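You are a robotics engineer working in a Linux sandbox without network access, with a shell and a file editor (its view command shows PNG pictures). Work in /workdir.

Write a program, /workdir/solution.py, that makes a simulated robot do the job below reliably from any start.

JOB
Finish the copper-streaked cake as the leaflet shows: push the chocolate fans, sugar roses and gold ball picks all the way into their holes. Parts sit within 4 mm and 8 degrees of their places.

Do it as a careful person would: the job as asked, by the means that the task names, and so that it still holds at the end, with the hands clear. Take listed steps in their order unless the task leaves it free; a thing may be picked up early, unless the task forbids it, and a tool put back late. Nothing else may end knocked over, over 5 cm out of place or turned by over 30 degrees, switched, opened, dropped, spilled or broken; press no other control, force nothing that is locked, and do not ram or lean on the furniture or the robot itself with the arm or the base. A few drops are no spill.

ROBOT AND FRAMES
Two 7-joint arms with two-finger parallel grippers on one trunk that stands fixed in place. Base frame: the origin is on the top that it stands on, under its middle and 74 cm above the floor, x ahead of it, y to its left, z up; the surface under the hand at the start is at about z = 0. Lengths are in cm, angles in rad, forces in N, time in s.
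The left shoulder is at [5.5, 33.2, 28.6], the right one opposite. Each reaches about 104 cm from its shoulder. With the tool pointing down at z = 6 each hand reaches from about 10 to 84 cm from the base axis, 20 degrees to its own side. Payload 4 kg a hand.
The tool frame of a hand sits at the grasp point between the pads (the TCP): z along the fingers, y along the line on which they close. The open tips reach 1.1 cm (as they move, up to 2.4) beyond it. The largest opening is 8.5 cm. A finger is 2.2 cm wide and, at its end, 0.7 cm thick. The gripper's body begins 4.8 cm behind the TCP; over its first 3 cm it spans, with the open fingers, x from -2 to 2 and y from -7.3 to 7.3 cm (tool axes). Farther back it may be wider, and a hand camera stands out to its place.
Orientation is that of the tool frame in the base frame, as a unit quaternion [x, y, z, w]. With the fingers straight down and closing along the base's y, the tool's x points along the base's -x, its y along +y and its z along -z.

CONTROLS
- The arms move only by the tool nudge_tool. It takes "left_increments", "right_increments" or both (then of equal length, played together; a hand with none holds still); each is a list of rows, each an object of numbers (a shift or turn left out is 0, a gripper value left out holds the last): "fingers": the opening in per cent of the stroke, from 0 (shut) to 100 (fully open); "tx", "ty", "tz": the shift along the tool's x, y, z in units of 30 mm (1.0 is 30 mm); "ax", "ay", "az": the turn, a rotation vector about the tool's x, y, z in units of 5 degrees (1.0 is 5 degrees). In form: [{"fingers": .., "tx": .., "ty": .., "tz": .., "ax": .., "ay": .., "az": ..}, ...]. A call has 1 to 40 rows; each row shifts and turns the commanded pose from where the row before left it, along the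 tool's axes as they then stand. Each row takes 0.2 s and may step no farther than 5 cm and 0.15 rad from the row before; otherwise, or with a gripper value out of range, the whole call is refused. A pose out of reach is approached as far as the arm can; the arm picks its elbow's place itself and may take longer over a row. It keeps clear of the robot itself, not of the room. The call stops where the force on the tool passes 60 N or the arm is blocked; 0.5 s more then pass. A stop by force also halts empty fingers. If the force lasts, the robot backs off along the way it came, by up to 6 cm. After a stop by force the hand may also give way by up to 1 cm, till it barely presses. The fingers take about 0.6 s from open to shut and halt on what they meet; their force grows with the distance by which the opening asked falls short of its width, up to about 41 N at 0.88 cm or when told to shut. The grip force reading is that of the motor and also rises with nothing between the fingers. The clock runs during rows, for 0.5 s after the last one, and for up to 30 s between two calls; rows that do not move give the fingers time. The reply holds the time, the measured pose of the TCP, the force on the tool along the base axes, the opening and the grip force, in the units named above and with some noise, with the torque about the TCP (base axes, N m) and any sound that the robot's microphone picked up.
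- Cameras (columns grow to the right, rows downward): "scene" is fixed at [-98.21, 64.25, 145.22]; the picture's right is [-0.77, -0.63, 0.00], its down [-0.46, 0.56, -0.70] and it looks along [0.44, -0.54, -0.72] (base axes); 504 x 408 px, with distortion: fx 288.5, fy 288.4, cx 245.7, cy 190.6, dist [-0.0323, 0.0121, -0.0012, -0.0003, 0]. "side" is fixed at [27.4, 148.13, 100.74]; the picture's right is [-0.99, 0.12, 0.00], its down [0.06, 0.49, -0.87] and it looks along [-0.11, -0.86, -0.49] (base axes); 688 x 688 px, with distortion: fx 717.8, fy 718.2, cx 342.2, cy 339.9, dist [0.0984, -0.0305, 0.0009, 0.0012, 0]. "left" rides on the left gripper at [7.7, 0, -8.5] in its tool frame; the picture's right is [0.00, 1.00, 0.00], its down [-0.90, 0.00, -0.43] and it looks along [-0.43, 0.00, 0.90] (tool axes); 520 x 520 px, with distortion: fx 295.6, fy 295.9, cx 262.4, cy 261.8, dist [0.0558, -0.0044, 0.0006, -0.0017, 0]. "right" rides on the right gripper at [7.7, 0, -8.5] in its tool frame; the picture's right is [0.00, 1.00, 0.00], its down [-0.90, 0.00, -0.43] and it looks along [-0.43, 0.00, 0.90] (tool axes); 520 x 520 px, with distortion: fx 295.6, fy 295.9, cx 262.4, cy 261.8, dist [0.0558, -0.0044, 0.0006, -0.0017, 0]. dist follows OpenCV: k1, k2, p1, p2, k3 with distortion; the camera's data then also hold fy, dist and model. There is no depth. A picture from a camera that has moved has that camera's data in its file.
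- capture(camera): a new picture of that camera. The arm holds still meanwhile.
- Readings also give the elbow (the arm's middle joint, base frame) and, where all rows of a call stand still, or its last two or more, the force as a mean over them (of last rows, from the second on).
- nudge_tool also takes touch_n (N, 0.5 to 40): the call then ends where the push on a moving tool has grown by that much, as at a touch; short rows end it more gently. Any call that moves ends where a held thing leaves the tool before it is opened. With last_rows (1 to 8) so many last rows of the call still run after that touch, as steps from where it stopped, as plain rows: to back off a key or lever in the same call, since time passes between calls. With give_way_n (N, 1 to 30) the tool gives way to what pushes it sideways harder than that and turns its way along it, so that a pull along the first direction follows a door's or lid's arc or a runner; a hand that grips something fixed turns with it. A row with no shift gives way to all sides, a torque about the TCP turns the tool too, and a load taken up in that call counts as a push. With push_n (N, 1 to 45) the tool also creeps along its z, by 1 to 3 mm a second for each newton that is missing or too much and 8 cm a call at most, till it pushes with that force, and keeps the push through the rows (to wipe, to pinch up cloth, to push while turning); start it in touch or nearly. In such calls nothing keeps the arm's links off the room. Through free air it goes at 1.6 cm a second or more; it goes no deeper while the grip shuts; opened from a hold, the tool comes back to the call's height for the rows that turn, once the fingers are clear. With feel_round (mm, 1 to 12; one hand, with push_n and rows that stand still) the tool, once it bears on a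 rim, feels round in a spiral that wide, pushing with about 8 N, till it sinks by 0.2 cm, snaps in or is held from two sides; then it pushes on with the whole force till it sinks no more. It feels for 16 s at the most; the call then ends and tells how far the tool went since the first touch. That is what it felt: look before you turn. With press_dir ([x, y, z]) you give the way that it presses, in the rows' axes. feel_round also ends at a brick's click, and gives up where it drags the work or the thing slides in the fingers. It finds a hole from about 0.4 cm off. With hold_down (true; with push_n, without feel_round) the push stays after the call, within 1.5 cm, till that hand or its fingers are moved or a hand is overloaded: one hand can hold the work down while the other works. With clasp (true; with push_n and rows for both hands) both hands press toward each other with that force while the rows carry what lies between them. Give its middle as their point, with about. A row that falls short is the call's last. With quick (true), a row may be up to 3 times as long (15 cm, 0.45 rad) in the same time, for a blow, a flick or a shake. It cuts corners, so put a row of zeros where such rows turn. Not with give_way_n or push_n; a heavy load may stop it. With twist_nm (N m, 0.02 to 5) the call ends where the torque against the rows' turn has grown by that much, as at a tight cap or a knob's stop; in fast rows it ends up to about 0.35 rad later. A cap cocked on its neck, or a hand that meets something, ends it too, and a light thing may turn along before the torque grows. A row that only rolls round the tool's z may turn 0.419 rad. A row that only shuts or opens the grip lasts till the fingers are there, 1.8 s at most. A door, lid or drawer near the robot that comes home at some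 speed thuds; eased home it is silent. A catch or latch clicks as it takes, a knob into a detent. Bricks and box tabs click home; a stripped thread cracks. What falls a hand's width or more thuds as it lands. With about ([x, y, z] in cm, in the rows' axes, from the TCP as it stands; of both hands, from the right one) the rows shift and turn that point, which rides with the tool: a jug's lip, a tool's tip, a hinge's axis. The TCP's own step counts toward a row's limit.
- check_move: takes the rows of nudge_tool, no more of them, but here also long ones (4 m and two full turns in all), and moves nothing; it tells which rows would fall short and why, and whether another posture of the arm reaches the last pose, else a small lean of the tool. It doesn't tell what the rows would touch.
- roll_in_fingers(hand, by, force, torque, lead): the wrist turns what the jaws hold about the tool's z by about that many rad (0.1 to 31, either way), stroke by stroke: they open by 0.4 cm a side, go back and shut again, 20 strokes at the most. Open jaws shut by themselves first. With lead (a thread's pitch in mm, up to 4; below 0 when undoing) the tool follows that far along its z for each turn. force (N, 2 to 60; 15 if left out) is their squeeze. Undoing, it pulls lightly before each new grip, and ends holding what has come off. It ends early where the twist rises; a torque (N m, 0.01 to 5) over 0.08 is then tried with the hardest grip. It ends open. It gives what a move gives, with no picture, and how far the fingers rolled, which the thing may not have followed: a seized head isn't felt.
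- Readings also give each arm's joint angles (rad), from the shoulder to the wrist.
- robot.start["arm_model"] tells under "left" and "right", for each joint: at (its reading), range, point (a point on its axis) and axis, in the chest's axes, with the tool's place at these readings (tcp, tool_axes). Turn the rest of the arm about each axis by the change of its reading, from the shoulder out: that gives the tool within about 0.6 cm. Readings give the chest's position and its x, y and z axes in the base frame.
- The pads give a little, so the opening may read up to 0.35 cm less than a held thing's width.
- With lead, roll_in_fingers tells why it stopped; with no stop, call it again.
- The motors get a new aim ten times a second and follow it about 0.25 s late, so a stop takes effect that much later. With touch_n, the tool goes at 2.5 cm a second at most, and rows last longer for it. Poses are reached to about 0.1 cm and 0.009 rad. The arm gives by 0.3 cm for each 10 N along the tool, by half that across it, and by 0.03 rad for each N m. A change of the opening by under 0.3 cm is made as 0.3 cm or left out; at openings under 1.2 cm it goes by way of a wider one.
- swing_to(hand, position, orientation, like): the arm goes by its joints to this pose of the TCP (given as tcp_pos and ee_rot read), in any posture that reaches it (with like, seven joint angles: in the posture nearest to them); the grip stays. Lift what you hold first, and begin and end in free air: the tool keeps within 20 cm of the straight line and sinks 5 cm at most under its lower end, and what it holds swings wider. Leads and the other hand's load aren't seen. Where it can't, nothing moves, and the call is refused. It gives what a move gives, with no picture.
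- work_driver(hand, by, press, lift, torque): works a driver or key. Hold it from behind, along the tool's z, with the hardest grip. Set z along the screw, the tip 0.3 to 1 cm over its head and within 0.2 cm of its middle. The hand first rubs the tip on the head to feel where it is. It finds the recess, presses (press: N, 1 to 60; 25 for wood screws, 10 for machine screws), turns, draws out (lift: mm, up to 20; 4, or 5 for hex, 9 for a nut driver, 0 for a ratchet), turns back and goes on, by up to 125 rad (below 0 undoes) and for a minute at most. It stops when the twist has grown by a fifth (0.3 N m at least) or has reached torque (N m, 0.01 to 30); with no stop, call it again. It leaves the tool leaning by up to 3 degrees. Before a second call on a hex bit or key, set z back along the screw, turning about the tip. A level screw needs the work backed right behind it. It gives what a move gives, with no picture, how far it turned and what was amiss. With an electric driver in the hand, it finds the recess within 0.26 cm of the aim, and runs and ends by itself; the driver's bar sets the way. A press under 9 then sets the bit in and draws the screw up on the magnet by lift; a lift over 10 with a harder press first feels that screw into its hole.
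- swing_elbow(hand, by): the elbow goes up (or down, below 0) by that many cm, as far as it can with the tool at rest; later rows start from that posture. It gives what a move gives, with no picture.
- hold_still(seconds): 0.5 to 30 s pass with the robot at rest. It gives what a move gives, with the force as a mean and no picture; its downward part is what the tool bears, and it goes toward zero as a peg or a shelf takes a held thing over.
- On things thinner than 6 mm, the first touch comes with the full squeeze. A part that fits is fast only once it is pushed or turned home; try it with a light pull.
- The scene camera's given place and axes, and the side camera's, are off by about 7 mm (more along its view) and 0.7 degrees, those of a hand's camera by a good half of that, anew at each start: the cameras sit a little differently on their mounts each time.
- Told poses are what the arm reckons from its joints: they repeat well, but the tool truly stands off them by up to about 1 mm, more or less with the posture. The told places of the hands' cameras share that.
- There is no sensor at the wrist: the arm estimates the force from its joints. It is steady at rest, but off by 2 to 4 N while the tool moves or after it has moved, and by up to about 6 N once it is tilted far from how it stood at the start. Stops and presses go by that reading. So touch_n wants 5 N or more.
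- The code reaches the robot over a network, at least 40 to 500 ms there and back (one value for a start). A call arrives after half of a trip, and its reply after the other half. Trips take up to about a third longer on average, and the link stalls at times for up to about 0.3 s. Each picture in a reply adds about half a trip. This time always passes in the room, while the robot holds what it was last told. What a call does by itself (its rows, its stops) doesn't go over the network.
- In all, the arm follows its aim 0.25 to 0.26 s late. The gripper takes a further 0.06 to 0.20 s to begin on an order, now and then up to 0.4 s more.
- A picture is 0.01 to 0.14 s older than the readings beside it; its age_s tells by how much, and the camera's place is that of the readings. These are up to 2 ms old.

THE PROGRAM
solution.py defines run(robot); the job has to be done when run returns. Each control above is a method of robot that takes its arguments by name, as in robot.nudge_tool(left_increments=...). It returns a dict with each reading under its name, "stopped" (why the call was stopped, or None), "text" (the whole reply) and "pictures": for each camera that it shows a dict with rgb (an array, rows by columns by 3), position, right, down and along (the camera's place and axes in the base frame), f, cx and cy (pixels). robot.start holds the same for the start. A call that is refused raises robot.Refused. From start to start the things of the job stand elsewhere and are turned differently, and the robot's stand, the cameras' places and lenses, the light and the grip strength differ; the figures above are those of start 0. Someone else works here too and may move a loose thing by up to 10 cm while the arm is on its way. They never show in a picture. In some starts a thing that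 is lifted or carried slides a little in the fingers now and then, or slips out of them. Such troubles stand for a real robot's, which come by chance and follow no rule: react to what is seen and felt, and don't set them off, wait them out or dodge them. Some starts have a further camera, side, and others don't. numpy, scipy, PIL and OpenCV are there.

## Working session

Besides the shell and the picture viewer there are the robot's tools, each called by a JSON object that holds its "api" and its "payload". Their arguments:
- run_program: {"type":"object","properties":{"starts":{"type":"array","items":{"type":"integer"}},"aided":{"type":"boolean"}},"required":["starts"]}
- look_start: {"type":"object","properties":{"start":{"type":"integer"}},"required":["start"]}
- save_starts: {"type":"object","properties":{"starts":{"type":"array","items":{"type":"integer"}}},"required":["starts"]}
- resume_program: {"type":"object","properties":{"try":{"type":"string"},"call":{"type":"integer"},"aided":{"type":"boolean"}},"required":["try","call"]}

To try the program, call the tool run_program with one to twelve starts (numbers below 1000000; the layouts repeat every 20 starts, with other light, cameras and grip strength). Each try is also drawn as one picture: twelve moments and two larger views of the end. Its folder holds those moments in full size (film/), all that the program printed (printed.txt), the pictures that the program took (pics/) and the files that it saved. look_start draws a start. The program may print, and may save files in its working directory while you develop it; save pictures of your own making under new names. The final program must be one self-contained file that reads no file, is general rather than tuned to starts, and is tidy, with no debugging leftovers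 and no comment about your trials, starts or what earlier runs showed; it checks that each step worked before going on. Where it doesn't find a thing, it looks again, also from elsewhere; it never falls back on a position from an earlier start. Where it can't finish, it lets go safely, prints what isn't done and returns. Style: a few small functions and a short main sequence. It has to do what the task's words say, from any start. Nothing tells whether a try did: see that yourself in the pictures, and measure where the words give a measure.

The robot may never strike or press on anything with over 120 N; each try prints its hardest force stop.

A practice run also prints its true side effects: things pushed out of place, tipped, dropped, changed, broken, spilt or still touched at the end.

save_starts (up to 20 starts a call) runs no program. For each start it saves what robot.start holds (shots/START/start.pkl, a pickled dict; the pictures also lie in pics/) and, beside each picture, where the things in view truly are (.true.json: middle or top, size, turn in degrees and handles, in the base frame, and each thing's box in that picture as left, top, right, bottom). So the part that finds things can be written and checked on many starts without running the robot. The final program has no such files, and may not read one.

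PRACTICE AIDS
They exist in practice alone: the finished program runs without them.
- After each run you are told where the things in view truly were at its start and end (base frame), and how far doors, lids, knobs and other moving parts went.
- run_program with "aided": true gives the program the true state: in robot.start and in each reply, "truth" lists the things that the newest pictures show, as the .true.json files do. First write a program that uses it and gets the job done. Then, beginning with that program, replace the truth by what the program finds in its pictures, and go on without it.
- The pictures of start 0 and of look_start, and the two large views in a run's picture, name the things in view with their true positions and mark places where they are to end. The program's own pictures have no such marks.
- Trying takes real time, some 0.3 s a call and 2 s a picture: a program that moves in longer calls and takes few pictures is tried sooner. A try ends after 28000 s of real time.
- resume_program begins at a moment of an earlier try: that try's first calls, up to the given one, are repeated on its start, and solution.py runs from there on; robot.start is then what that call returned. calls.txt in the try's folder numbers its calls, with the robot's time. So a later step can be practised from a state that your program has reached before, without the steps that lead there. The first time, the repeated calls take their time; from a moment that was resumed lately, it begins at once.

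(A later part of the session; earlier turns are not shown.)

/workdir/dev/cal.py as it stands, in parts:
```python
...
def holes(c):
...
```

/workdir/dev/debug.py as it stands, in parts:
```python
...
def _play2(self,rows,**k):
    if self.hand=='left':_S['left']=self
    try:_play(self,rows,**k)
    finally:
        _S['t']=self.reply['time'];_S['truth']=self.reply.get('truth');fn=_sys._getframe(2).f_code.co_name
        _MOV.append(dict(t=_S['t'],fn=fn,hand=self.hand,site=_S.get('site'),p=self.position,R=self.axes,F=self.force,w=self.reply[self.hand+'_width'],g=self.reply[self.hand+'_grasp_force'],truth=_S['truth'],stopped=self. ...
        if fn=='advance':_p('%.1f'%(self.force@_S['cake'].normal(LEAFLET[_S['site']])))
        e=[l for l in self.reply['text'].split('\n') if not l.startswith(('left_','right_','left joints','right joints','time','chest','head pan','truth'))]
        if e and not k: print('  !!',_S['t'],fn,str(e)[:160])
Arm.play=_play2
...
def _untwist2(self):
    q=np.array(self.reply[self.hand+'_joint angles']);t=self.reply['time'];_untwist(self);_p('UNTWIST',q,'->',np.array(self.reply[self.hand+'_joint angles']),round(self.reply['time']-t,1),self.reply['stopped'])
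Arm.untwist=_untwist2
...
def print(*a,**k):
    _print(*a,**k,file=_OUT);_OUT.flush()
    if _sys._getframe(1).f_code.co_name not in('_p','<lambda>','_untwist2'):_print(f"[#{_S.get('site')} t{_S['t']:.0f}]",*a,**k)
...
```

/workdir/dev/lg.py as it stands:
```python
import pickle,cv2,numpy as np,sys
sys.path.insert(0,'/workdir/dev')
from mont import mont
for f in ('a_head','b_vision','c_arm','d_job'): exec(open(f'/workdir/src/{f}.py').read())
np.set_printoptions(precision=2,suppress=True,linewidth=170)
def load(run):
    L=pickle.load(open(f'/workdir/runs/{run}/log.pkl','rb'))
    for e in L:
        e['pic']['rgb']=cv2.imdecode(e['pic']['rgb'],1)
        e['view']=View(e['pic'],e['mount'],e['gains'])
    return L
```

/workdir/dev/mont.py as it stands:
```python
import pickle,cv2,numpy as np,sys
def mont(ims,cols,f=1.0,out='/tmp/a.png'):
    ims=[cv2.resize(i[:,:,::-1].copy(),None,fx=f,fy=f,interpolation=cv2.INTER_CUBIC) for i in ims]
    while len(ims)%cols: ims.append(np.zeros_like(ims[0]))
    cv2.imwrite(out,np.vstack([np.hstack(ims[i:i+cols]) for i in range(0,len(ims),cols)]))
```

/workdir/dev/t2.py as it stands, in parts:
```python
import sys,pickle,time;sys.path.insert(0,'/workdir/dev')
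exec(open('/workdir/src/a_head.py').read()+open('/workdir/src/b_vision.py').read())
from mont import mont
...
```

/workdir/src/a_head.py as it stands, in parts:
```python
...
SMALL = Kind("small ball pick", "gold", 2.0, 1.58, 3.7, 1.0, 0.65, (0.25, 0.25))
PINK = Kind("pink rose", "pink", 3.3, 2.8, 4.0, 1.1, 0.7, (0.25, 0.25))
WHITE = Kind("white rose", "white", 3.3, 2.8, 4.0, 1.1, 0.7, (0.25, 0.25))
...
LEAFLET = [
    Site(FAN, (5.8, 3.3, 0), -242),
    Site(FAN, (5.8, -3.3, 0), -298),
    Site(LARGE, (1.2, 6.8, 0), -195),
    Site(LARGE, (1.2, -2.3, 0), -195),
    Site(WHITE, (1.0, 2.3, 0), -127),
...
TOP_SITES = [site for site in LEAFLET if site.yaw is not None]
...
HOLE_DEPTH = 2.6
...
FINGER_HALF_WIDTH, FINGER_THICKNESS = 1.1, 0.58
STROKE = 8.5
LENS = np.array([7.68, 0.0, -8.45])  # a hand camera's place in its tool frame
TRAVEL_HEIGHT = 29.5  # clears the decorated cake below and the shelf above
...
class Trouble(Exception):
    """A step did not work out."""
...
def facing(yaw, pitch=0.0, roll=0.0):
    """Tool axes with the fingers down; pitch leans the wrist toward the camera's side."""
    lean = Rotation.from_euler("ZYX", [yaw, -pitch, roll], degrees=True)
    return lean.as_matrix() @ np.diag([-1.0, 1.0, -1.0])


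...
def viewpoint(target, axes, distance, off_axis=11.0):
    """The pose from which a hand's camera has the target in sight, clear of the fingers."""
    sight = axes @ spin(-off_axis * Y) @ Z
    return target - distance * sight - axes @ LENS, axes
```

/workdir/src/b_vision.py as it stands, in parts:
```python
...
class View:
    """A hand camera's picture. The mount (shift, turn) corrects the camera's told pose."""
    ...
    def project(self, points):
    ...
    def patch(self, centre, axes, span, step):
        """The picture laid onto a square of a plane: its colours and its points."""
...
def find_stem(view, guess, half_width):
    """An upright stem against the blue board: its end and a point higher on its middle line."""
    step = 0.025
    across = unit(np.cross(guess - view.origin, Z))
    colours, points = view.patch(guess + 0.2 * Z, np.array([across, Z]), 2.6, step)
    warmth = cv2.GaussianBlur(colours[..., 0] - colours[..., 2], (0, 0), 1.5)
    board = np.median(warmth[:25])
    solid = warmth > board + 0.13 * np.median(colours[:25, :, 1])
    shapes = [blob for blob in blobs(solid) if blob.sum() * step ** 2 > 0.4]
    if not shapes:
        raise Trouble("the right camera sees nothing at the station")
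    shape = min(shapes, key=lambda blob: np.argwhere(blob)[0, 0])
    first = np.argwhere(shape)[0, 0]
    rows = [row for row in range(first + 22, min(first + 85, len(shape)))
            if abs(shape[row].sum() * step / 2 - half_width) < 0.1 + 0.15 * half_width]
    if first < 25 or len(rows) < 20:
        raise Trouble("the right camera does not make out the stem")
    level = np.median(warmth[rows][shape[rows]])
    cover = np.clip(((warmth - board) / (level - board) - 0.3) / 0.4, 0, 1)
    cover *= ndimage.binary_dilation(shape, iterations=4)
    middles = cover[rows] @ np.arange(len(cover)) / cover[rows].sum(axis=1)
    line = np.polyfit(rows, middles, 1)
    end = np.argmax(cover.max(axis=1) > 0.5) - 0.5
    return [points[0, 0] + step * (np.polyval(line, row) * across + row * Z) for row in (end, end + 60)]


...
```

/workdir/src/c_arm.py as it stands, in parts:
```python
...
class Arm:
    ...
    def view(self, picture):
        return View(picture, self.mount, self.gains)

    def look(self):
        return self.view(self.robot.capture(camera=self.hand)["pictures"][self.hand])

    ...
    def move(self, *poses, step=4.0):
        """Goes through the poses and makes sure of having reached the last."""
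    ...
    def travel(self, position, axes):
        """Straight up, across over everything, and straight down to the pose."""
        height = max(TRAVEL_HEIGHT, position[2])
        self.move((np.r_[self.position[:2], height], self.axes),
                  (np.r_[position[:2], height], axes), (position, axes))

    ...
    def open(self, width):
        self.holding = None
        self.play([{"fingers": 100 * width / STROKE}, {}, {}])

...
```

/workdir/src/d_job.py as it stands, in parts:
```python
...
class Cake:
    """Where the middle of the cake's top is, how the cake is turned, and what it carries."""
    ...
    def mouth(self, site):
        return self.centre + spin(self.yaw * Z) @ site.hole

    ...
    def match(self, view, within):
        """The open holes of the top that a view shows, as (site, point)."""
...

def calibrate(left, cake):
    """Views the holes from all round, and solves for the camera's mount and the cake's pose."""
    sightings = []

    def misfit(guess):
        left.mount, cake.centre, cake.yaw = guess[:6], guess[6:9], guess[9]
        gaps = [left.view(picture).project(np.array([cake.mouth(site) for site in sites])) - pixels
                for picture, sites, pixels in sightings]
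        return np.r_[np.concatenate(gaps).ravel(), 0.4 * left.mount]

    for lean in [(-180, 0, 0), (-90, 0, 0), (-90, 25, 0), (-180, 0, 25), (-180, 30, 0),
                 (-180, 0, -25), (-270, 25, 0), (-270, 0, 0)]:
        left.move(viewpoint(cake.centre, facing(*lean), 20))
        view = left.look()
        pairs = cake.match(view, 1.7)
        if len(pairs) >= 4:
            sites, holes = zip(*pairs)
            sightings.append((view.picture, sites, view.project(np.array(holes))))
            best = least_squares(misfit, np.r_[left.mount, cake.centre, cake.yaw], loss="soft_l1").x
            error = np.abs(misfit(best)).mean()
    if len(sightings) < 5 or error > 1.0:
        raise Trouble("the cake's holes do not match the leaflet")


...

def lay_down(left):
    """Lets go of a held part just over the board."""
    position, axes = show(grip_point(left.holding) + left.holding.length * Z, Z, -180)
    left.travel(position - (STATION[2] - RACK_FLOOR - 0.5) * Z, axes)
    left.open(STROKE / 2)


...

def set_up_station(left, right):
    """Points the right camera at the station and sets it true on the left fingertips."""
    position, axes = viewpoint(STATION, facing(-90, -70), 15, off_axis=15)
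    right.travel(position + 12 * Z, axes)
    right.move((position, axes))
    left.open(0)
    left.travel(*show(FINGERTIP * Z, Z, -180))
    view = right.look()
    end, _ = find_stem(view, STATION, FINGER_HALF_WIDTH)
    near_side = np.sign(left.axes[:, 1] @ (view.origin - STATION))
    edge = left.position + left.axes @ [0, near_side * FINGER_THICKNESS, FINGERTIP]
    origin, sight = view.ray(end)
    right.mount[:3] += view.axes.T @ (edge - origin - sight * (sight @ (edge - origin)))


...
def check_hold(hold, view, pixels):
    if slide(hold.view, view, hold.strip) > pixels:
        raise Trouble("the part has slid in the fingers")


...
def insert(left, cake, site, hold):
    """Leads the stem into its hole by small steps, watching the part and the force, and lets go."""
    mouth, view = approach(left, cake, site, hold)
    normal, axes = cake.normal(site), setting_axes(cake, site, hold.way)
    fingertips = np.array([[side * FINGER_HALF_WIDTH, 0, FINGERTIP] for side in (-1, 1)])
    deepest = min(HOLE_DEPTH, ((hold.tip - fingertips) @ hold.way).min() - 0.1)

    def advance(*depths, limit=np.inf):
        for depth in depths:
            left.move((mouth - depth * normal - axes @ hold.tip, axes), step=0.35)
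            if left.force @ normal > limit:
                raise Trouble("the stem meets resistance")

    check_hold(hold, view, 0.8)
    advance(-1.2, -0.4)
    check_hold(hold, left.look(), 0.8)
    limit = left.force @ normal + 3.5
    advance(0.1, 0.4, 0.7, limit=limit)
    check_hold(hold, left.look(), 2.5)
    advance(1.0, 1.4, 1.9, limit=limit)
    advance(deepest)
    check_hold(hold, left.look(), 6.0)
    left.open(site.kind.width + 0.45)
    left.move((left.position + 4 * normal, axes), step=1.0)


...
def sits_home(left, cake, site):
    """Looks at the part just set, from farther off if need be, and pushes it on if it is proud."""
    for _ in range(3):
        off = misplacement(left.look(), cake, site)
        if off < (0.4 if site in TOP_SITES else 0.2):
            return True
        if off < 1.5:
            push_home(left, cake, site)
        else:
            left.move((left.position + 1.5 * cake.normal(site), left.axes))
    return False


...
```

{"api": "resume_program", "payload": {"try": "014_start12", "call": 387}}

```text
start 12: the program ran to its end; ended at 619 s after 18 calls; force stops 0; side effects: small ball is still touched; picture: runs/015_start12/film.png
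truly, at the start (base frame, cm): copper-streaked cake middle [29.2, 30.0, 10.4], turned -90.0 degrees; copper chocolate fan middle [24.1, 7.0, 5.3], turned -90.0 degrees; copper chocolate fan middle [24.1, -2.0, 5.3], turned -90.0 degrees; large gold ball pick middle [23.9, 65.1, 4.3], turned -90.0 degrees; large gold ball pick middle [24.0, 58.1, 4.3], turned -90.0 degrees; white sugar rose middle [18.4, 9.5, 3.9], turned -90.0 degrees; pink sugar rose middle [18.6, 2.6, 3.9], turned -90.0 degrees; pink sugar rose middle [18.6, -4.4, 3.9], turned -90.0 degrees; small gold ball pick middle [23.9, 51.0, 3.7], turned -90.0 degrees; small gold ball pick middle [18.5, 49.1, 3.7], turned -90.0 degrees; small gold ball pick middle [18.5, 54.9, 3.7], turned -90.0 degrees; small gold ball pick middle [18.5, 60.7, 3.7], turned -90.0 degrees; small gold ball pick middle [18.5, 66.5, 3.7], turned -90.0 degrees; cake topper leaflet middle [60.5, -5.5, 13.3], turned -92.0 degrees; low turntable platter middle [29.2, 30.0, 3.7], turned to -0.0 degrees (shut 0.0, open 360.0); cake topper board middle [31.7, 30.0, 1.7], turned -90.0 degrees
truly, at the end (base frame, cm): copper-streaked cake middle [29.2, 30.0, 10.4], turned -167.0 degrees; copper chocolate fan middle [27.3, 23.5, 17.8], turned 165.0 degrees; copper chocolate fan middle [33.8, 25.1, 17.8], turned -139.0 degrees; large gold ball pick middle [36.2, 30.4, 16.8], turned -166.0 degrees; large gold ball pick middle [27.3, 28.3, 16.8], turned -166.0 degrees; white sugar rose middle [31.7, 29.5, 16.4], turned -165.0 degrees; pink sugar rose middle [22.7, 27.8, 16.4], turned -165.0 degrees; pink sugar rose middle [34.0, 35.1, 16.4], turned -163.0 degrees; small gold ball pick middle [30.1, 37.8, 16.2], turned -166.0 degrees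; small gold ball pick middle [18.5, 49.1, 3.7], turned -90.0 degrees; small gold ball pick middle [37.3, -5.2, 10.4], turned -149.0 degrees; small gold ball pick middle [23.1, 32.6, 16.2], turned -165.0 degrees; small gold ball pick middle [29.1, 33.9, 16.2], turned -165.0 degrees; cake topper leaflet middle [60.5, -5.5, 13.3], turned -92.0 degrees; low turntable platter middle [29.2, 30.0, 3.7], turned to -76.6 degrees (shut 0.0, open 360.0); low turntable middle [29.2, 30.0, 2.1], turned -90.0 degrees
truly, parts that move: low turntable platter turns from 0 (shut) to 360 (open) degrees: -0 at the start, -76.6 to -0 on the way, -76.6 at the end
7, 50.79, 29.54] [-1.225, 0.096, -0.688, 1.822, 0.061, 1.244, 0.52] ["left joints allow a turn about the tool's z of: [3.84, -3.491]"]
nudge_tool 567.9 [27.53, 51.78, 11.73] [-1.408, 1.356, -0.82, 1.361, 0.12, 1.848, 1.744] ["left joints allow a turn about the tool's z of: [1.92, -5.76]"]
beside 567.9 [27.53 51.78 11.73] [-1.408, 1.356, -0.82, 1.361, 0.12, 1.848, 1.744] [11.9, 73.6, 38.01] None
nudge_tool 572.6 [32.89, 50.94, 29.51] [-1.218, 0.096, -0.677, 1.822, 0.061, 1.241, 0.527] ["left joints allow a turn about the tool's z of: [3.84, -3.491]"]
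nudge_tool 576.2 [18.4, 49.01, 12.05] [-1.292, 0.344, -0.483, 2.288, 0.195, 0.831, -0.213] ["left joints allow a turn about the tool's z of: [4.887, -4.887]"]
nudge_tool 582.0 [38.25, -4.81, 13.27] [-1.686, -0.925, -1.808, 1.78, -1.216, 1.297, -1.353] ["left joints allow a turn about the tool's z of: [5.061, -1.745]"]
nudge_tool 585.7 [38.05, -5.02, 13.51] [-1.932, -0.939, -2.133, 1.351, -0.838, 1.536, -0.162] ["left joints allow a turn about the tool's z of: [3.665, -3.142]"]
nudge_tool 591.3 [20.08, 60.1, 29.38] [-1.403, 0.031, -0.319, 1.876, 0.014, 1.237, 1.086] ["left joints allow a turn about the tool's z of: [1.92, -4.014]"]
swing_elbow 592.3 [20.08, 60.1, 29.37] [-1.403, 0.03, -0.319, 1.878, 0.014, 1.236, 1.086] ['left hand out of reach, approached as far as the arm can: row 1']
swing_to 594.1 [20.08, 60.1, 29.37] [-1.403, 0.03, -0.319, 1.878, 0.014, 1.236, 1.086] []
nudge_tool 596.0 [32.98, 50.88, 29.47] [-1.079, 0.089, -0.531, 1.824, 0.047, 1.243, 0.532] ["left joints allow a turn about the tool's z of: [3.84, -3.491]"]
nudge_tool 600.6 [27.51, 51.75, 11.68] [-1.353, 1.3, -0.681, 1.367, 0.044, 1.84, 1.859] ["left joints allow a turn about the tool's z of: [1.92, -5.76]"]
beside 600.6 [27.51 51.75 11.68] [-1.353, 1.3, -0.681, 1.367, 0.044, 1.84, 1.859] [14.09, 72.6, 40.21] None
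nudge_tool 605.3 [32.92, 50.83, 29.53] [-1.084, 0.087, -0.534, 1.824, 0.045, 1.244, 0.541] ["left joints allow a turn about the tool's z of: [3.84, -3.491]"]
nudge_tool 608.9 [18.5, 49.12, 12.01] [-1.187, 0.325, -0.349, 2.292, 0.141, 0.817, -0.143] ["left joints allow a turn about the tool's z of: [4.887, -4.887]"]
nudge_tool 614.9 [38.02, -4.93, 13.23] [-1.724, -0.831, -1.95, 1.782, -1.126, 1.175, -1.4] ["left joints allow a turn about the tool's z of: [5.061, -1.745]"]
nudge_tool 618.6 [37.95, -5.06, 13.62] [-1.993, -0.876, -2.293, 1.356, -0.73, 1.461, -0.234] ["left joints allow a turn about the tool's z of: [3.665, -3.142]"]
```

```bash
cd /workdir && head -8 runs/015_start12/printed.txt | cut -c1-250; sed -i 's/^UPRIGHT_REACH.*/UPRIGHT_REACH = np.array([14.5, 27.0])  # of the left hand, with its upper arm standing upright/' src/a_head.py
```

```text
start 550.0 [38.39 -4.97 13.45] [-2.114, -0.81, -2.546, 1.354, -0.565, 1.365, -0.34] [20.4, 5.81, 57.3] None
[ 5.46 33.08 28.58]
nudge_tool 555.2 [19.83, 60.03, 29.48] [-2.265, 0.581, -1.784, 1.861, 0.574, 1.447, 0.36] ["left joints allow a turn about the tool's z of: [3.316, -4.014]"]
swing_elbow 557.1 [19.82, 60.01, 29.52] [-2.358, 0.211, -1.454, 1.861, 0.225, 1.264, 0.838] ['left hand out of reach, approached as far as the arm can: row 1']
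swing_to 561.4 [19.81, 60.04, 29.47] [-1.567, 0.031, -0.482, 1.874, 0.021, 1.239, 1.08] []
nudge_tool 563.3 [32.87, 50.79, 29.54] [-1.225, 0.096, -0.688, 1.822, 0.061, 1.244, 0.52] ["left joints allow a turn about the tool's z of: [3.84, -3.491]"]
nudge_tool 567.9 [27.53, 51.78, 11.73] [-1.408, 1.356, -0.82, 1.361, 0.12, 1.848, 1.744] ["left joints allow a turn about the tool's z of: [1.92, -5.76]"]
beside 567.9 [27.53 51.78 11.73] [-1.408, 1.356, -0.82, 1.361, 0.12, 1.848, 1.744] [11.9, 73.6, 38.01] None
```

```bash
cd /workdir && python - <<'E'
exec(open('/workdir/dev/lg.py').read())
ims=[]
for run in ('012_start7','012_start9','012_start10','012_start11','014_start12'):
    L=load(run);n=0
    for i,e in enumerate(L):
        if 'hold' in e and e['site'] in (0,1,7,8,9) and n<6:
            l=L[i-1];tip,way,strip=e['hold'];v=l['view'];n+=1
            u=v.project(l['p']+l['R']@tip);c=np.round(u).astype(int)
            im=cv2.resize(l['pic']['rgb'][c[1]-12:c[1]+13,c[0]-12:c[0]+13],None,fx=9,fy=9,interpolation=cv2.INTER_CUBIC)
            p=((u-c+12.5)*9).astype(int);cv2.drawMarker(im,tuple(map(int,p)),(0,255,0),cv2.MARKER_CROSS,200,1);ims.append(im)
    while n<6: ims.append(ims[-1]*0);n+=1
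mont(ims,6,1)
E
```

```text
(no output)
```

View /tmp/a.png

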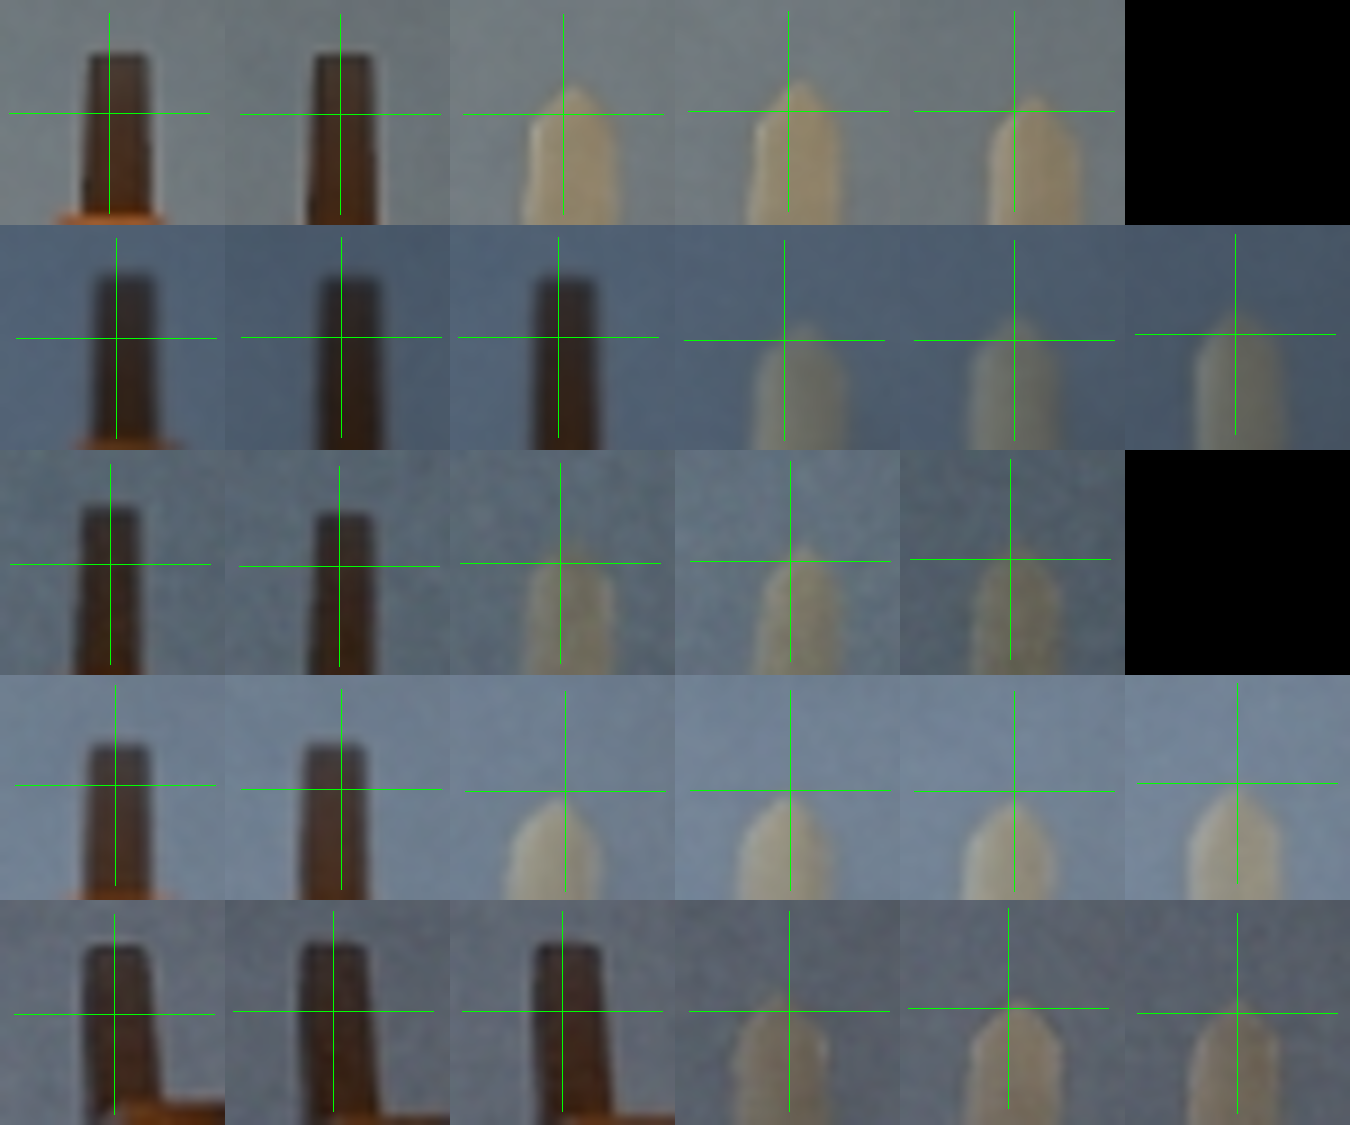

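```bash
cd /workdir && python - <<'E'
exec(open('/workdir/dev/lg.py').read())
ims=[]
for run in ('012_start7','012_start9','012_start10','012_start11','014_start12','014_start10'):
    L=load(run)
    i=[i for i,e in enumerate(L) if 'hold' in e and e['site']==0][0]
    l=L[i-1];v=l['view']
    u=v.project(l['p']+l['R']@[1.1,0,2.4]);c=np.round(u).astype(int)
    im=cv2.resize(l['pic']['rgb'][c[1]-15:c[1]+16,c[0]-38:c[0]+39],None,fx=9,fy=9,interpolation=cv2.INTER_CUBIC)
    im=np.clip(im*1.6,0,255).astype(np.uint8)
    for y in (-0.8,0,0.8):
        u=v.project(l['p']+l['R']@[1.1,y,2.4])
        p=((u-c+[38.5,15.5])*9).astype(int);cv2.drawMarker(im,tuple(map(int,p)),(0,255,0),cv2.MARKER_CROSS,130,1)
    ims.append(im);print(run,l['mount'])
mont(ims,2,1)
E
```

```text
012_start7 [ 0.03 -0.3   0.49 -0.37  0.25 -0.25]
012_start9 [-0.02 -0.23  0.62  0.01  0.04 -0.07]
012_start10 [ 0.11 -0.23 -0.24 -0.13  0.11  0.19]
012_start11 [-0.06  0.03  0.56  0.42 -0.24 -0.35]
014_start12 [-0.41 -0.05  0.72 -0.25 -0.46  1.21]
014_start10 [ 0.12 -0.22 -0.25 -0.13  0.08  0.2 ]
```

View /tmp/a.png

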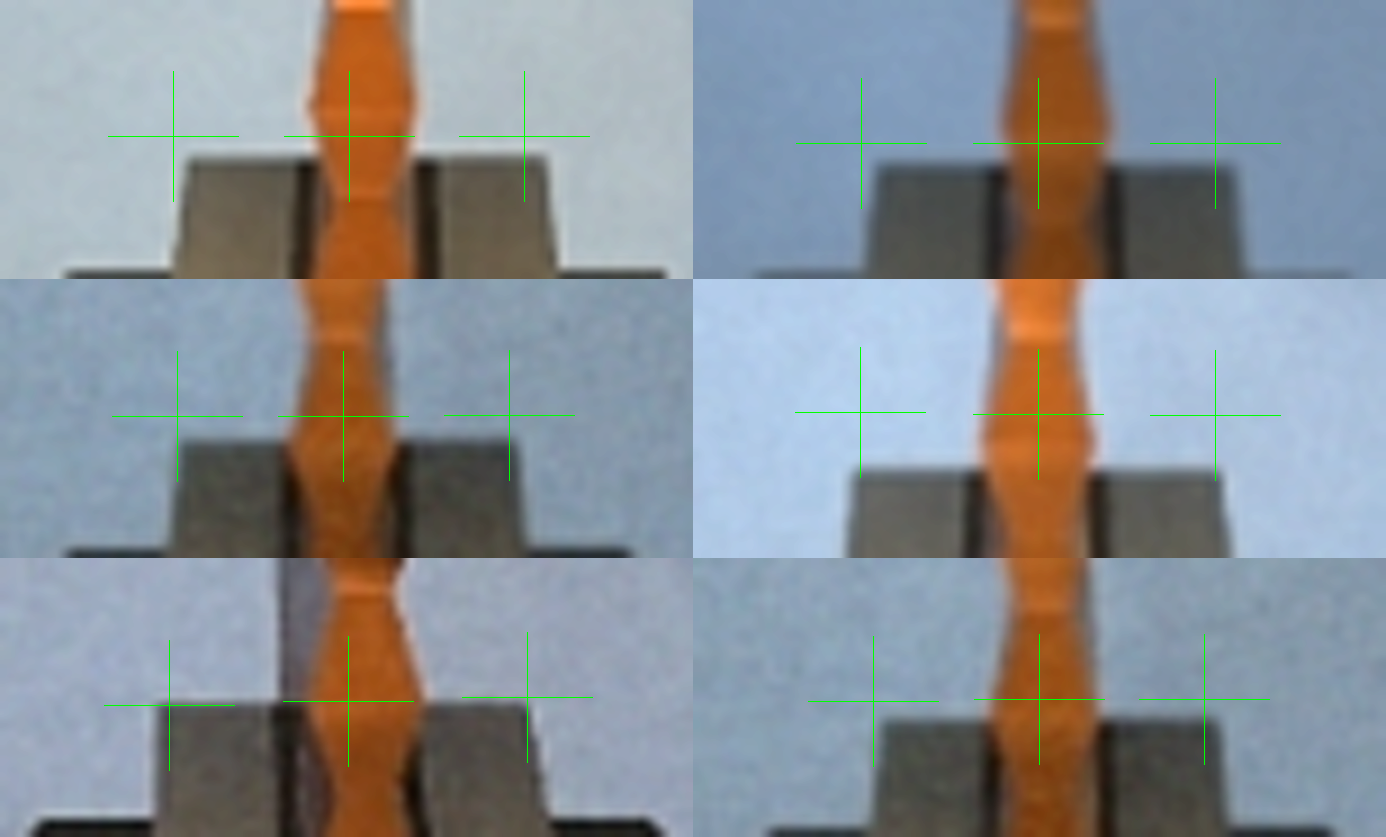

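```bash
cd /workdir && cat > /tmp/t.py <<'E'
exec(open('/workdir/dev/lg.py').read())
runs=('012_start7','012_start9','012_start10','012_start11','014_start12')
off=[(1.9,2.4),(1.9,2.3),(0.8,2.7),(0,6.2),(-0.7,0.3)]
stem=[(1.2,-3),(1.5,-2.5),(0.5,-1.5),(-0.7,0.7),(0,-1.5)]
ims=[]
for run,o,so in zip(runs,off,stem):
    L=load(run)
    i=[i for i,e in enumerate(L) if 'hold' in e and e['site']==0][0];l=L[i-1]
    corner=l['p']+l['R']@[1.1,0,2.4];fp=l['view'].project(corner)+o
    tipw=l['p']+l['R']@[0,0,5.5];tp=l['view'].project(tipw)+so
    cake=Cake(l['cake'][0]);cake.yaw=L[i-4]['cake'][1];S=[]
    for e in L:
        if e['fn']=='calibrate':
            v=View(e['pic'],l['mount'],l['gains']);pr=cake.match(v,1.0);s,h=zip(*pr);S.append((e['pic'],s,v.project(np.array(h))))
    for w in (0,3,10,30):
        def mis(g):
            cake.centre,cake.yaw=g[6:9],g[9]
            gaps=[View(p,g[:6]).project(np.array([cake.mouth(s) for s in ss]))-px for p,ss,px in S]
            return np.r_[np.concatenate(gaps).ravel(),0.4*g[:6],w*(View(l['pic'],g[:6]).project(l['p']+l['R']@[1.1,0,2.4-0.23])-fp)]
        g=least_squares(mis,np.r_[l['mount'],l['cake'][0],0],loss='soft_l1').x
        print(run,w,g,'res %.2f'%np.abs(mis(g)[:-8]).mean(),'finger',fp-View(l['pic'],g[:6]).project(corner),'stem',tp-View(l['pic'],g[:6]).project(tipw))
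    e=[e for e in L if e['fn']=='set_up_station'][0];v=View(e['pic'],L[i]['mount'])
    c,p=v.patch(e['p']+e['R']@[0,-0.58*np.sign(e['R'][1,1]),2.4]+0.3*Z,np.array([X,-Z]),1.4,0.01);c=np.clip(c*2,0,255).astype(np.uint8)
    cv2.line(c,(0,170),(280,170),(0,255,0));cv2.line(c,(30,0),(30,280),(0,255,0));cv2.line(c,(250,0),(250,280),(0,255,0))
    a=np.radians(31.2);n=np.array([np.cos(a),np.sin(a)]);p0=np.array([250,170-23]);d=np.array([-n[1],n[0]])
    cv2.line(c,tuple(map(int,p0-60*d)),tuple(map(int,p0+60*d)),(255,0,0));ims.append(c)
mont(ims,3,1.6)
E
python /tmp/t.py
```

```text
012_start7 0 [ 0.03 -0.3   0.49 -0.37  0.25 -0.24 29.24 29.88 16.38  0.24] res 0.33 finger [1.89 2.39] stem [ 1.19 -3.  ]
012_start7 3 [-0.05 -0.25  0.49 -0.24  0.36  0.19 29.24 29.89 16.39 -0.09] res 0.36 finger [0.22 3.03] stem [ 0.05 -2.65]
012_start7 10 [-0.06 -0.24  0.49 -0.22  0.38  0.24 29.24 29.89 16.39 -0.13] res 0.37 finger [0.03 3.09] stem [-0.08 -2.62]
012_start7 30 [-0.06 -0.24  0.49 -0.22  0.38  0.25 29.24 29.89 16.39 -0.13] res 0.37 finger [0.01 3.1 ] stem [-0.09 -2.61]
012_start9 0 [-0.02 -0.23  0.62  0.02  0.04 -0.07 29.29 29.96 16.42 -0.15] res 0.18 finger [1.91 2.3 ] stem [ 1.51 -2.5 ]
012_start9 3 [-0.09 -0.16  0.62  0.17  0.13  0.37 29.29 29.96 16.43 -0.5 ] res 0.21 finger [0.25 3.02] stem [ 0.35 -2.11]
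012_start9 10 [-0.1  -0.16  0.62  0.19  0.14  0.43 29.29 29.96 16.43 -0.54] res 0.22 finger [0.06 3.1 ] stem [ 0.22 -2.06]
012_start9 30 [-0.1  -0.16  0.62  0.19  0.15  0.43 29.29 29.96 16.43 -0.55] res 0.22 finger [0.05 3.11] stem [ 0.21 -2.06]
012_start10 0 [ 0.11 -0.23 -0.24 -0.13  0.11  0.19 29.27 29.98 16.51  0.09] res 0.13 finger [0.78 2.69] stem [ 0.49 -1.5 ]
012_start10 3 [ 0.07 -0.21 -0.24 -0.09  0.16  0.39 29.27 29.98 16.51 -0.06] res 0.14 finger [0.07 2.88] stem [ 0.  -1.4]
012_start10 10 [ 0.07 -0.21 -0.24 -0.09  0.17  0.42 29.27 29.98 16.51 -0.08] res 0.14 finger [-0.02  2.9 ] stem [-0.06 -1.39]
012_start10 30 [ 0.07 -0.21 -0.24 -0.08  0.17  0.42 29.27 29.98 16.51 -0.08] res 0.14 finger [-0.02  2.91] stem [-0.06 -1.39]
012_start11 0 [-0.06  0.03  0.56  0.42 -0.24 -0.35 29.13 30.   16.49  0.29] res 0.23 finger [-0.01  6.21] stem [-0.71  0.71]
012_start11 3 [-0.09 -0.17  0.58 -0.06 -0.13 -0.47 29.14 30.   16.45  0.44] res 0.28 finger [0.01 3.77] stem [-0.59 -0.67]
012_start11 10 [-0.1  -0.22  0.58 -0.18 -0.09 -0.51 29.14 29.99 16.44  0.5 ] res 0.31 finger [0.01 3.14] stem [-0.56 -1.03]
012_start11 30 [-0.1  -0.22  0.58 -0.19 -0.09 -0.51 29.14 29.99 16.44  0.5 ] res 0.31 finger [0.01 3.11] stem [-0.55 -1.05]
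014_start12 0 [-0.41 -0.04  0.72 -0.24 -0.46  1.21 29.33 30.07 16.43 -1.19] res 0.44 finger [-0.71  0.34] stem [-0.01 -1.48]
014_start12 3 [-0.36  0.15  0.7   0.23 -0.57  1.05 29.32 30.07 16.47 -1.1 ] res 0.48 finger [0.15 2.77] stem [ 0.52 -0.1 ]
014_start12 10 [-0.35  0.17  0.7   0.27 -0.58  1.04 29.32 30.07 16.47 -1.09] res 0.49 finger [0.22 3.01] stem [0.56 0.04]
014_start12 30 [-0.35  0.17  0.7   0.28 -0.58  1.04 29.32 30.07 16.47 -1.09] res 0.49 finger [0.22 3.03] stem [0.57 0.05]
```

View /tmp/a.png

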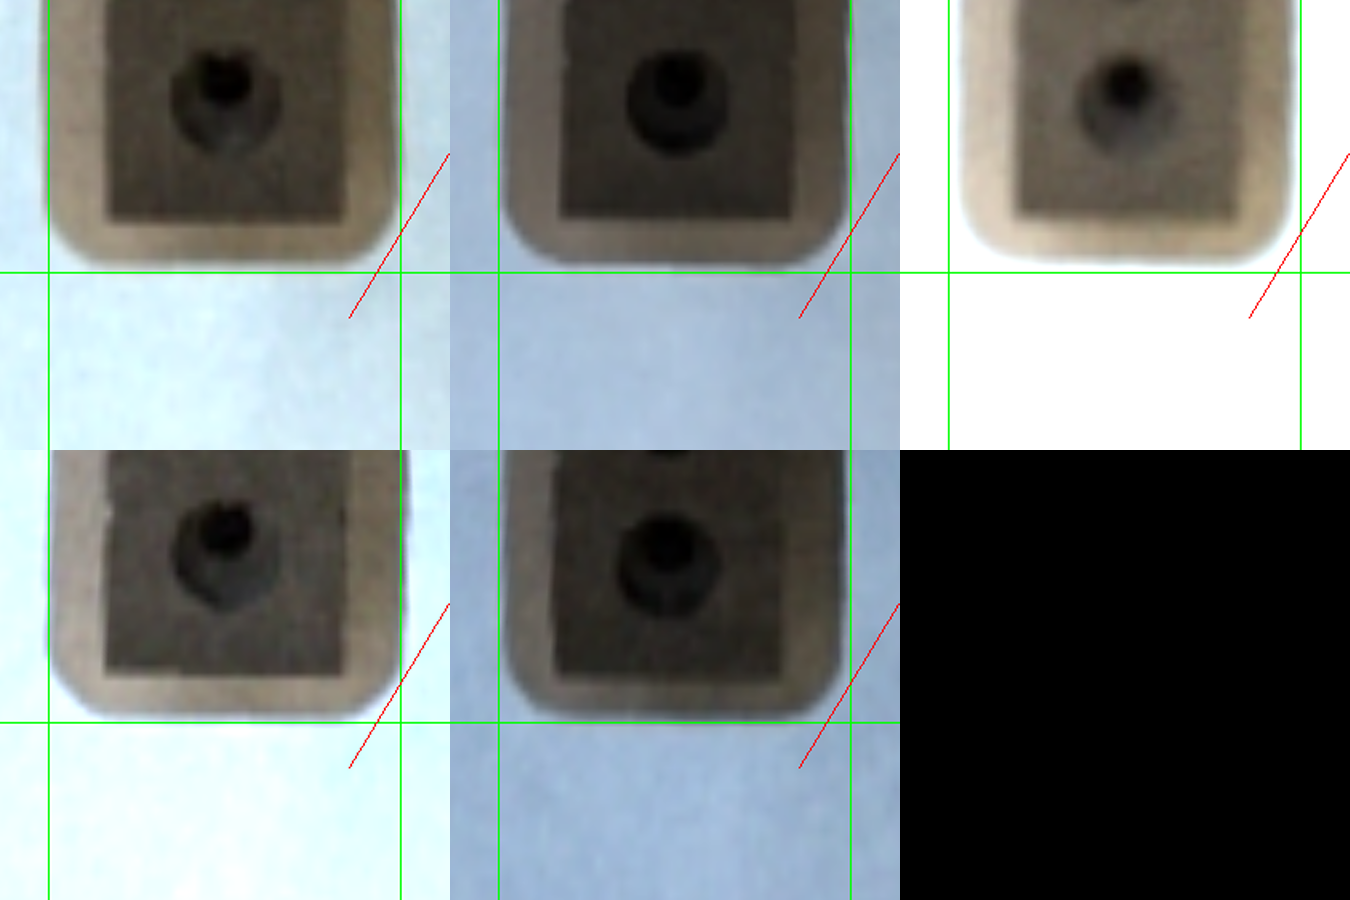

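```bash
cd /workdir && cat > /tmp/t.py <<'E'
exec(open('/workdir/dev/lg.py').read())
for run in ('012_start7','012_start9','012_start10','012_start11','014_start12'):
    L=load(run);print(run)
    for i,e in enumerate(L):
        if e['fn']=='approach' and e['site']<9:
            cake=Cake(e['cake'][0].copy());cake.yaw=e['cake'][1];cake.filled=LEAFLET[:e['site']];c0=cake.centre.copy()
            v=e['view'];pr=cake.match(v,1.2)
            if len(pr)<2: continue
            s,h=zip(*pr);px=v.project(np.array(h))
            def mis(g):
                cake.centre,cake.yaw=g[:3],g[3]
                return (v.project(np.array([cake.mouth(k) for k in s]))-px).ravel()
            g=least_squares(mis,np.r_[c0,cake.yaw]).x
            print('  ',e['site'],len(s),g[:3]-c0,'%.2f'%np.abs(mis(g)).mean(),end=';')
    print()
E
python /tmp/t.py
```

```text
012_start7
   0 10 [ 0.05 -0.06  0.01] 0.03;   1 9 [-0.04 -0.09  0.01] 0.05;   2 6 [ 0.16 -0.07  0.02] 0.04;   3 4 [ 0.03 -0.05  0.03] 0.03;   4 4 [ 0.09 -0.03  0.09] 0.10;   5 5 [ 0.11 -0.06  0.03] 0.20;   5 3 [ 0.14 -0.04  0.08] 0.04;   5 3 [ 0.11 -0.02  0.09] 0.04;   5 3 [ 0.09 -0.02  0.07] 0.04;   6 4 [-0.01 -0.05  0.01] 0.04;   7 2 [ 0.02 -0.04  0.03] 0.00;   8 2 [-0.03 -0.07  0.03] 0.00;
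012_start9
   0 10 [ 0.    0.02 -0.  ] 0.04;   1 9 [ 0.01 -0.03 -0.03] 0.04;   1 9 [-0.   -0.05 -0.02] 0.05;   2 6 [0.06 0.01 0.04] 0.04;   2 6 [ 0.04 -0.01  0.  ] 0.03;   3 5 [ 0.06 -0.01  0.02] 0.04;   3 5 [ 0.08 -0.   -0.01] 0.04;   3 5 [ 0.06 -0.03  0.01] 0.03;   4 4 [0.05 0.   0.03] 0.09;   5 4 [ 0.02 -0.04 -0.  ] 0.03;   5 4 [ 0.04 -0.03 -0.02] 0.02;   6 4 [ 0.08 -0.03 -0.02] 0.05;   7 2 [ 0.02 -0.02  0.  ] 0.00;   8 2 [ 0.07 -0.06  0.03] 0.00;
012_start10
   0 10 [-0.   -0.02  0.03] 0.03;   1 9 [-0.02 -0.02  0.02] 0.04;   2 7 [ 0.04 -0.02  0.01] 0.03;   3 5 [ 0.01  0.01 -0.  ] 0.03;   4 4 [0.02 0.03 0.03] 0.05;   5 4 [0.01 0.   0.01] 0.02;   6 4 [-0.01 -0.   -0.02] 0.03;   7 2 [ 0.   -0.02  0.01] 0.00;   8 2 [ 0.02 -0.02  0.  ] 0.00;
012_start11
   0 10 [ 0.03 -0.05  0.02] 0.06;   1 9 [-0.06 -0.05 -0.  ] 0.07;   2 6 [ 0.04 -0.04  0.04] 0.05;   3 5 [-0.02 -0.02  0.01] 0.04;   4 4 [ 0.03 -0.    0.  ] 0.02;   4 4 [ 0.04 -0.01  0.02] 0.06;   5 4 [ 0.02 -0.    0.04] 0.04;   6 4 [-0.07 -0.02  0.  ] 0.01;   7 2 [-0.03  0.02  0.01] 0.00;   7 2 [0.   0.03 0.02] 0.00;   8 2 [-0.04  0.   -0.01] 0.00;
014_start12
   0 10 [-0.02  0.14 -0.01] 0.07;   1 9 [ 0.14  0.07 -0.04] 0.05;   1 9 [ 0.14  0.02 -0.06] 0.06;   2 5 [-0.07  0.1   0.02] 0.03;   3 4 [0.14 0.06 0.06] 0.06;   4 4 [-0.01  0.09  0.09] 0.18;   5 3 [-0.07 -0.03 -0.01] 0.03;   6 4 [0.16 0.05 0.05] 0.03;   7 2 [ 0.   -0.05  0.03] 0.00;   8 2 [ 0.19 -0.07  0.08] 0.00;
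```

```bash
cd /workdir && python - <<'E'
p='/workdir/src/a_head.py';s=open(p).read()
s=s.replace('3.3, 2.8, 4.0, 1.1, 0.7,','3.3, 2.8, 4.3, 0.8, 1.0,')
s=s.replace("STROKE = 8.5\n","FINGER_CORNER = np.array([1.1, 0.0, 2.07])  # where the rounded tips end, as the hand's camera sees it\nSTROKE = 8.5\n")
open(p,'w').write(s)
p='/workdir/src/b_vision.py';s=open(p).read()
s=s.replace("len(rows) < 20","len(rows) < 14")
open(p,'w').write(s)
p='/workdir/src/d_job.py';s=open(p).read()
s=s.replace('''def calibrate(left, cake):
    """Views the holes from all round, and solves for the camera's mount and the cake's pose."""
    sightings = []
''','''def calibrate(left, cake):
    """Solves for the camera's mount and the cake's pose, from the fingertips and the holes.

    It begins with the shut fingers at the station, and then views the holes from all round.
    """
    own, corner = left.look(), left.position + left.axes @ FINGER_CORNER
    corner_pixel = own.project(find_stem(own, corner, FINGER_THICKNESS)[0])
    sightings = []
''')
s=s.replace('''        return np.r_[np.concatenate(gaps).ravel(), 0.4 * left.mount]

    for lean''','''        gaps.append([8 * (left.view(own.picture).project(corner) - corner_pixel)])
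        return np.r_[np.concatenate(gaps).ravel(), 0.4 * left.mount]

    left.travel(*viewpoint(cake.centre, facing(-180), 20))
    for lean''')
s=s.replace('''            calibrate(left, cake)
            set_up_station(left, right)
''','''            set_up_station(left, right)
            calibrate(left, cake)
''')
s=s.replace('''    deepest = min(HOLE_DEPTH, ((hold.tip - fingertips) @ hold.way).min() - 0.1)
''','''    deepest = min(HOLE_DEPTH, ((hold.tip - fingertips) @ hold.way).min()) - 0.05
''')
s=s.replace('''    limit = left.force @ normal + 3.5
    advance(0.1, 0.4, 0.7, limit=limit)
    check_hold(hold, left.look(), 2.5)
    advance(1.0, 1.4, 1.9, limit=limit)
    advance(deepest)
''','''    free = left.force @ normal
    advance(0.1, 0.4, 0.7, limit=free + 3.5)
    check_hold(hold, left.look(), 2.5)
    advance(1.0, 1.3, 1.7, 2.1, limit=free + 5)
    advance(deepest)
''').replace('''            left.move((mouth - depth * normal''','''            left.move((mouth - min(depth, deepest) * normal''')
s=s.replace("(0.4 if site in TOP_SITES else 0.2)","(0.45 if site in TOP_SITES else 0.2)")
s=s.replace('''    lay_down(left)
    raise Trouble("the stem does not go in")
''','''    lay_down(left)
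    return False
''')
open(p,'w').write(s)
E
sed -n '/^def fill/,/^# ---/p' src/d_job.py; sed -i "s/ 'UNTWIST'/ 'U'/" dev/debug.py; sed -i "s/if e and not k: print/if e and not k and 'out of reach' not in str(e): print/" dev/debug.py; sh dev/build.sh
```

```text
def fill(left, right, cake, site, stock):
    """Fetches a part for a site and sets it. Returns whether it was seen sitting home."""
    for _ in range(6):
        try:
            part = choose_part(left, cake, site.kind, stock)
            hold = pick(left, cake, site, part)
            stock[:] = [other for other in stock if other is not part]
            return set_part(left, right, cake, site, hold)
        except Trouble as trouble:
            print(f"{site.kind.name}: {trouble}")
            if left.holding:
                lay_down(left)
            if site in cake.filled or isinstance(trouble, Lacking):
                break
            if isinstance(trouble, Missing):
                stock.clear()
    return False


# ---------------------------------------------------------------- the main sequence
1001 solution.py
```

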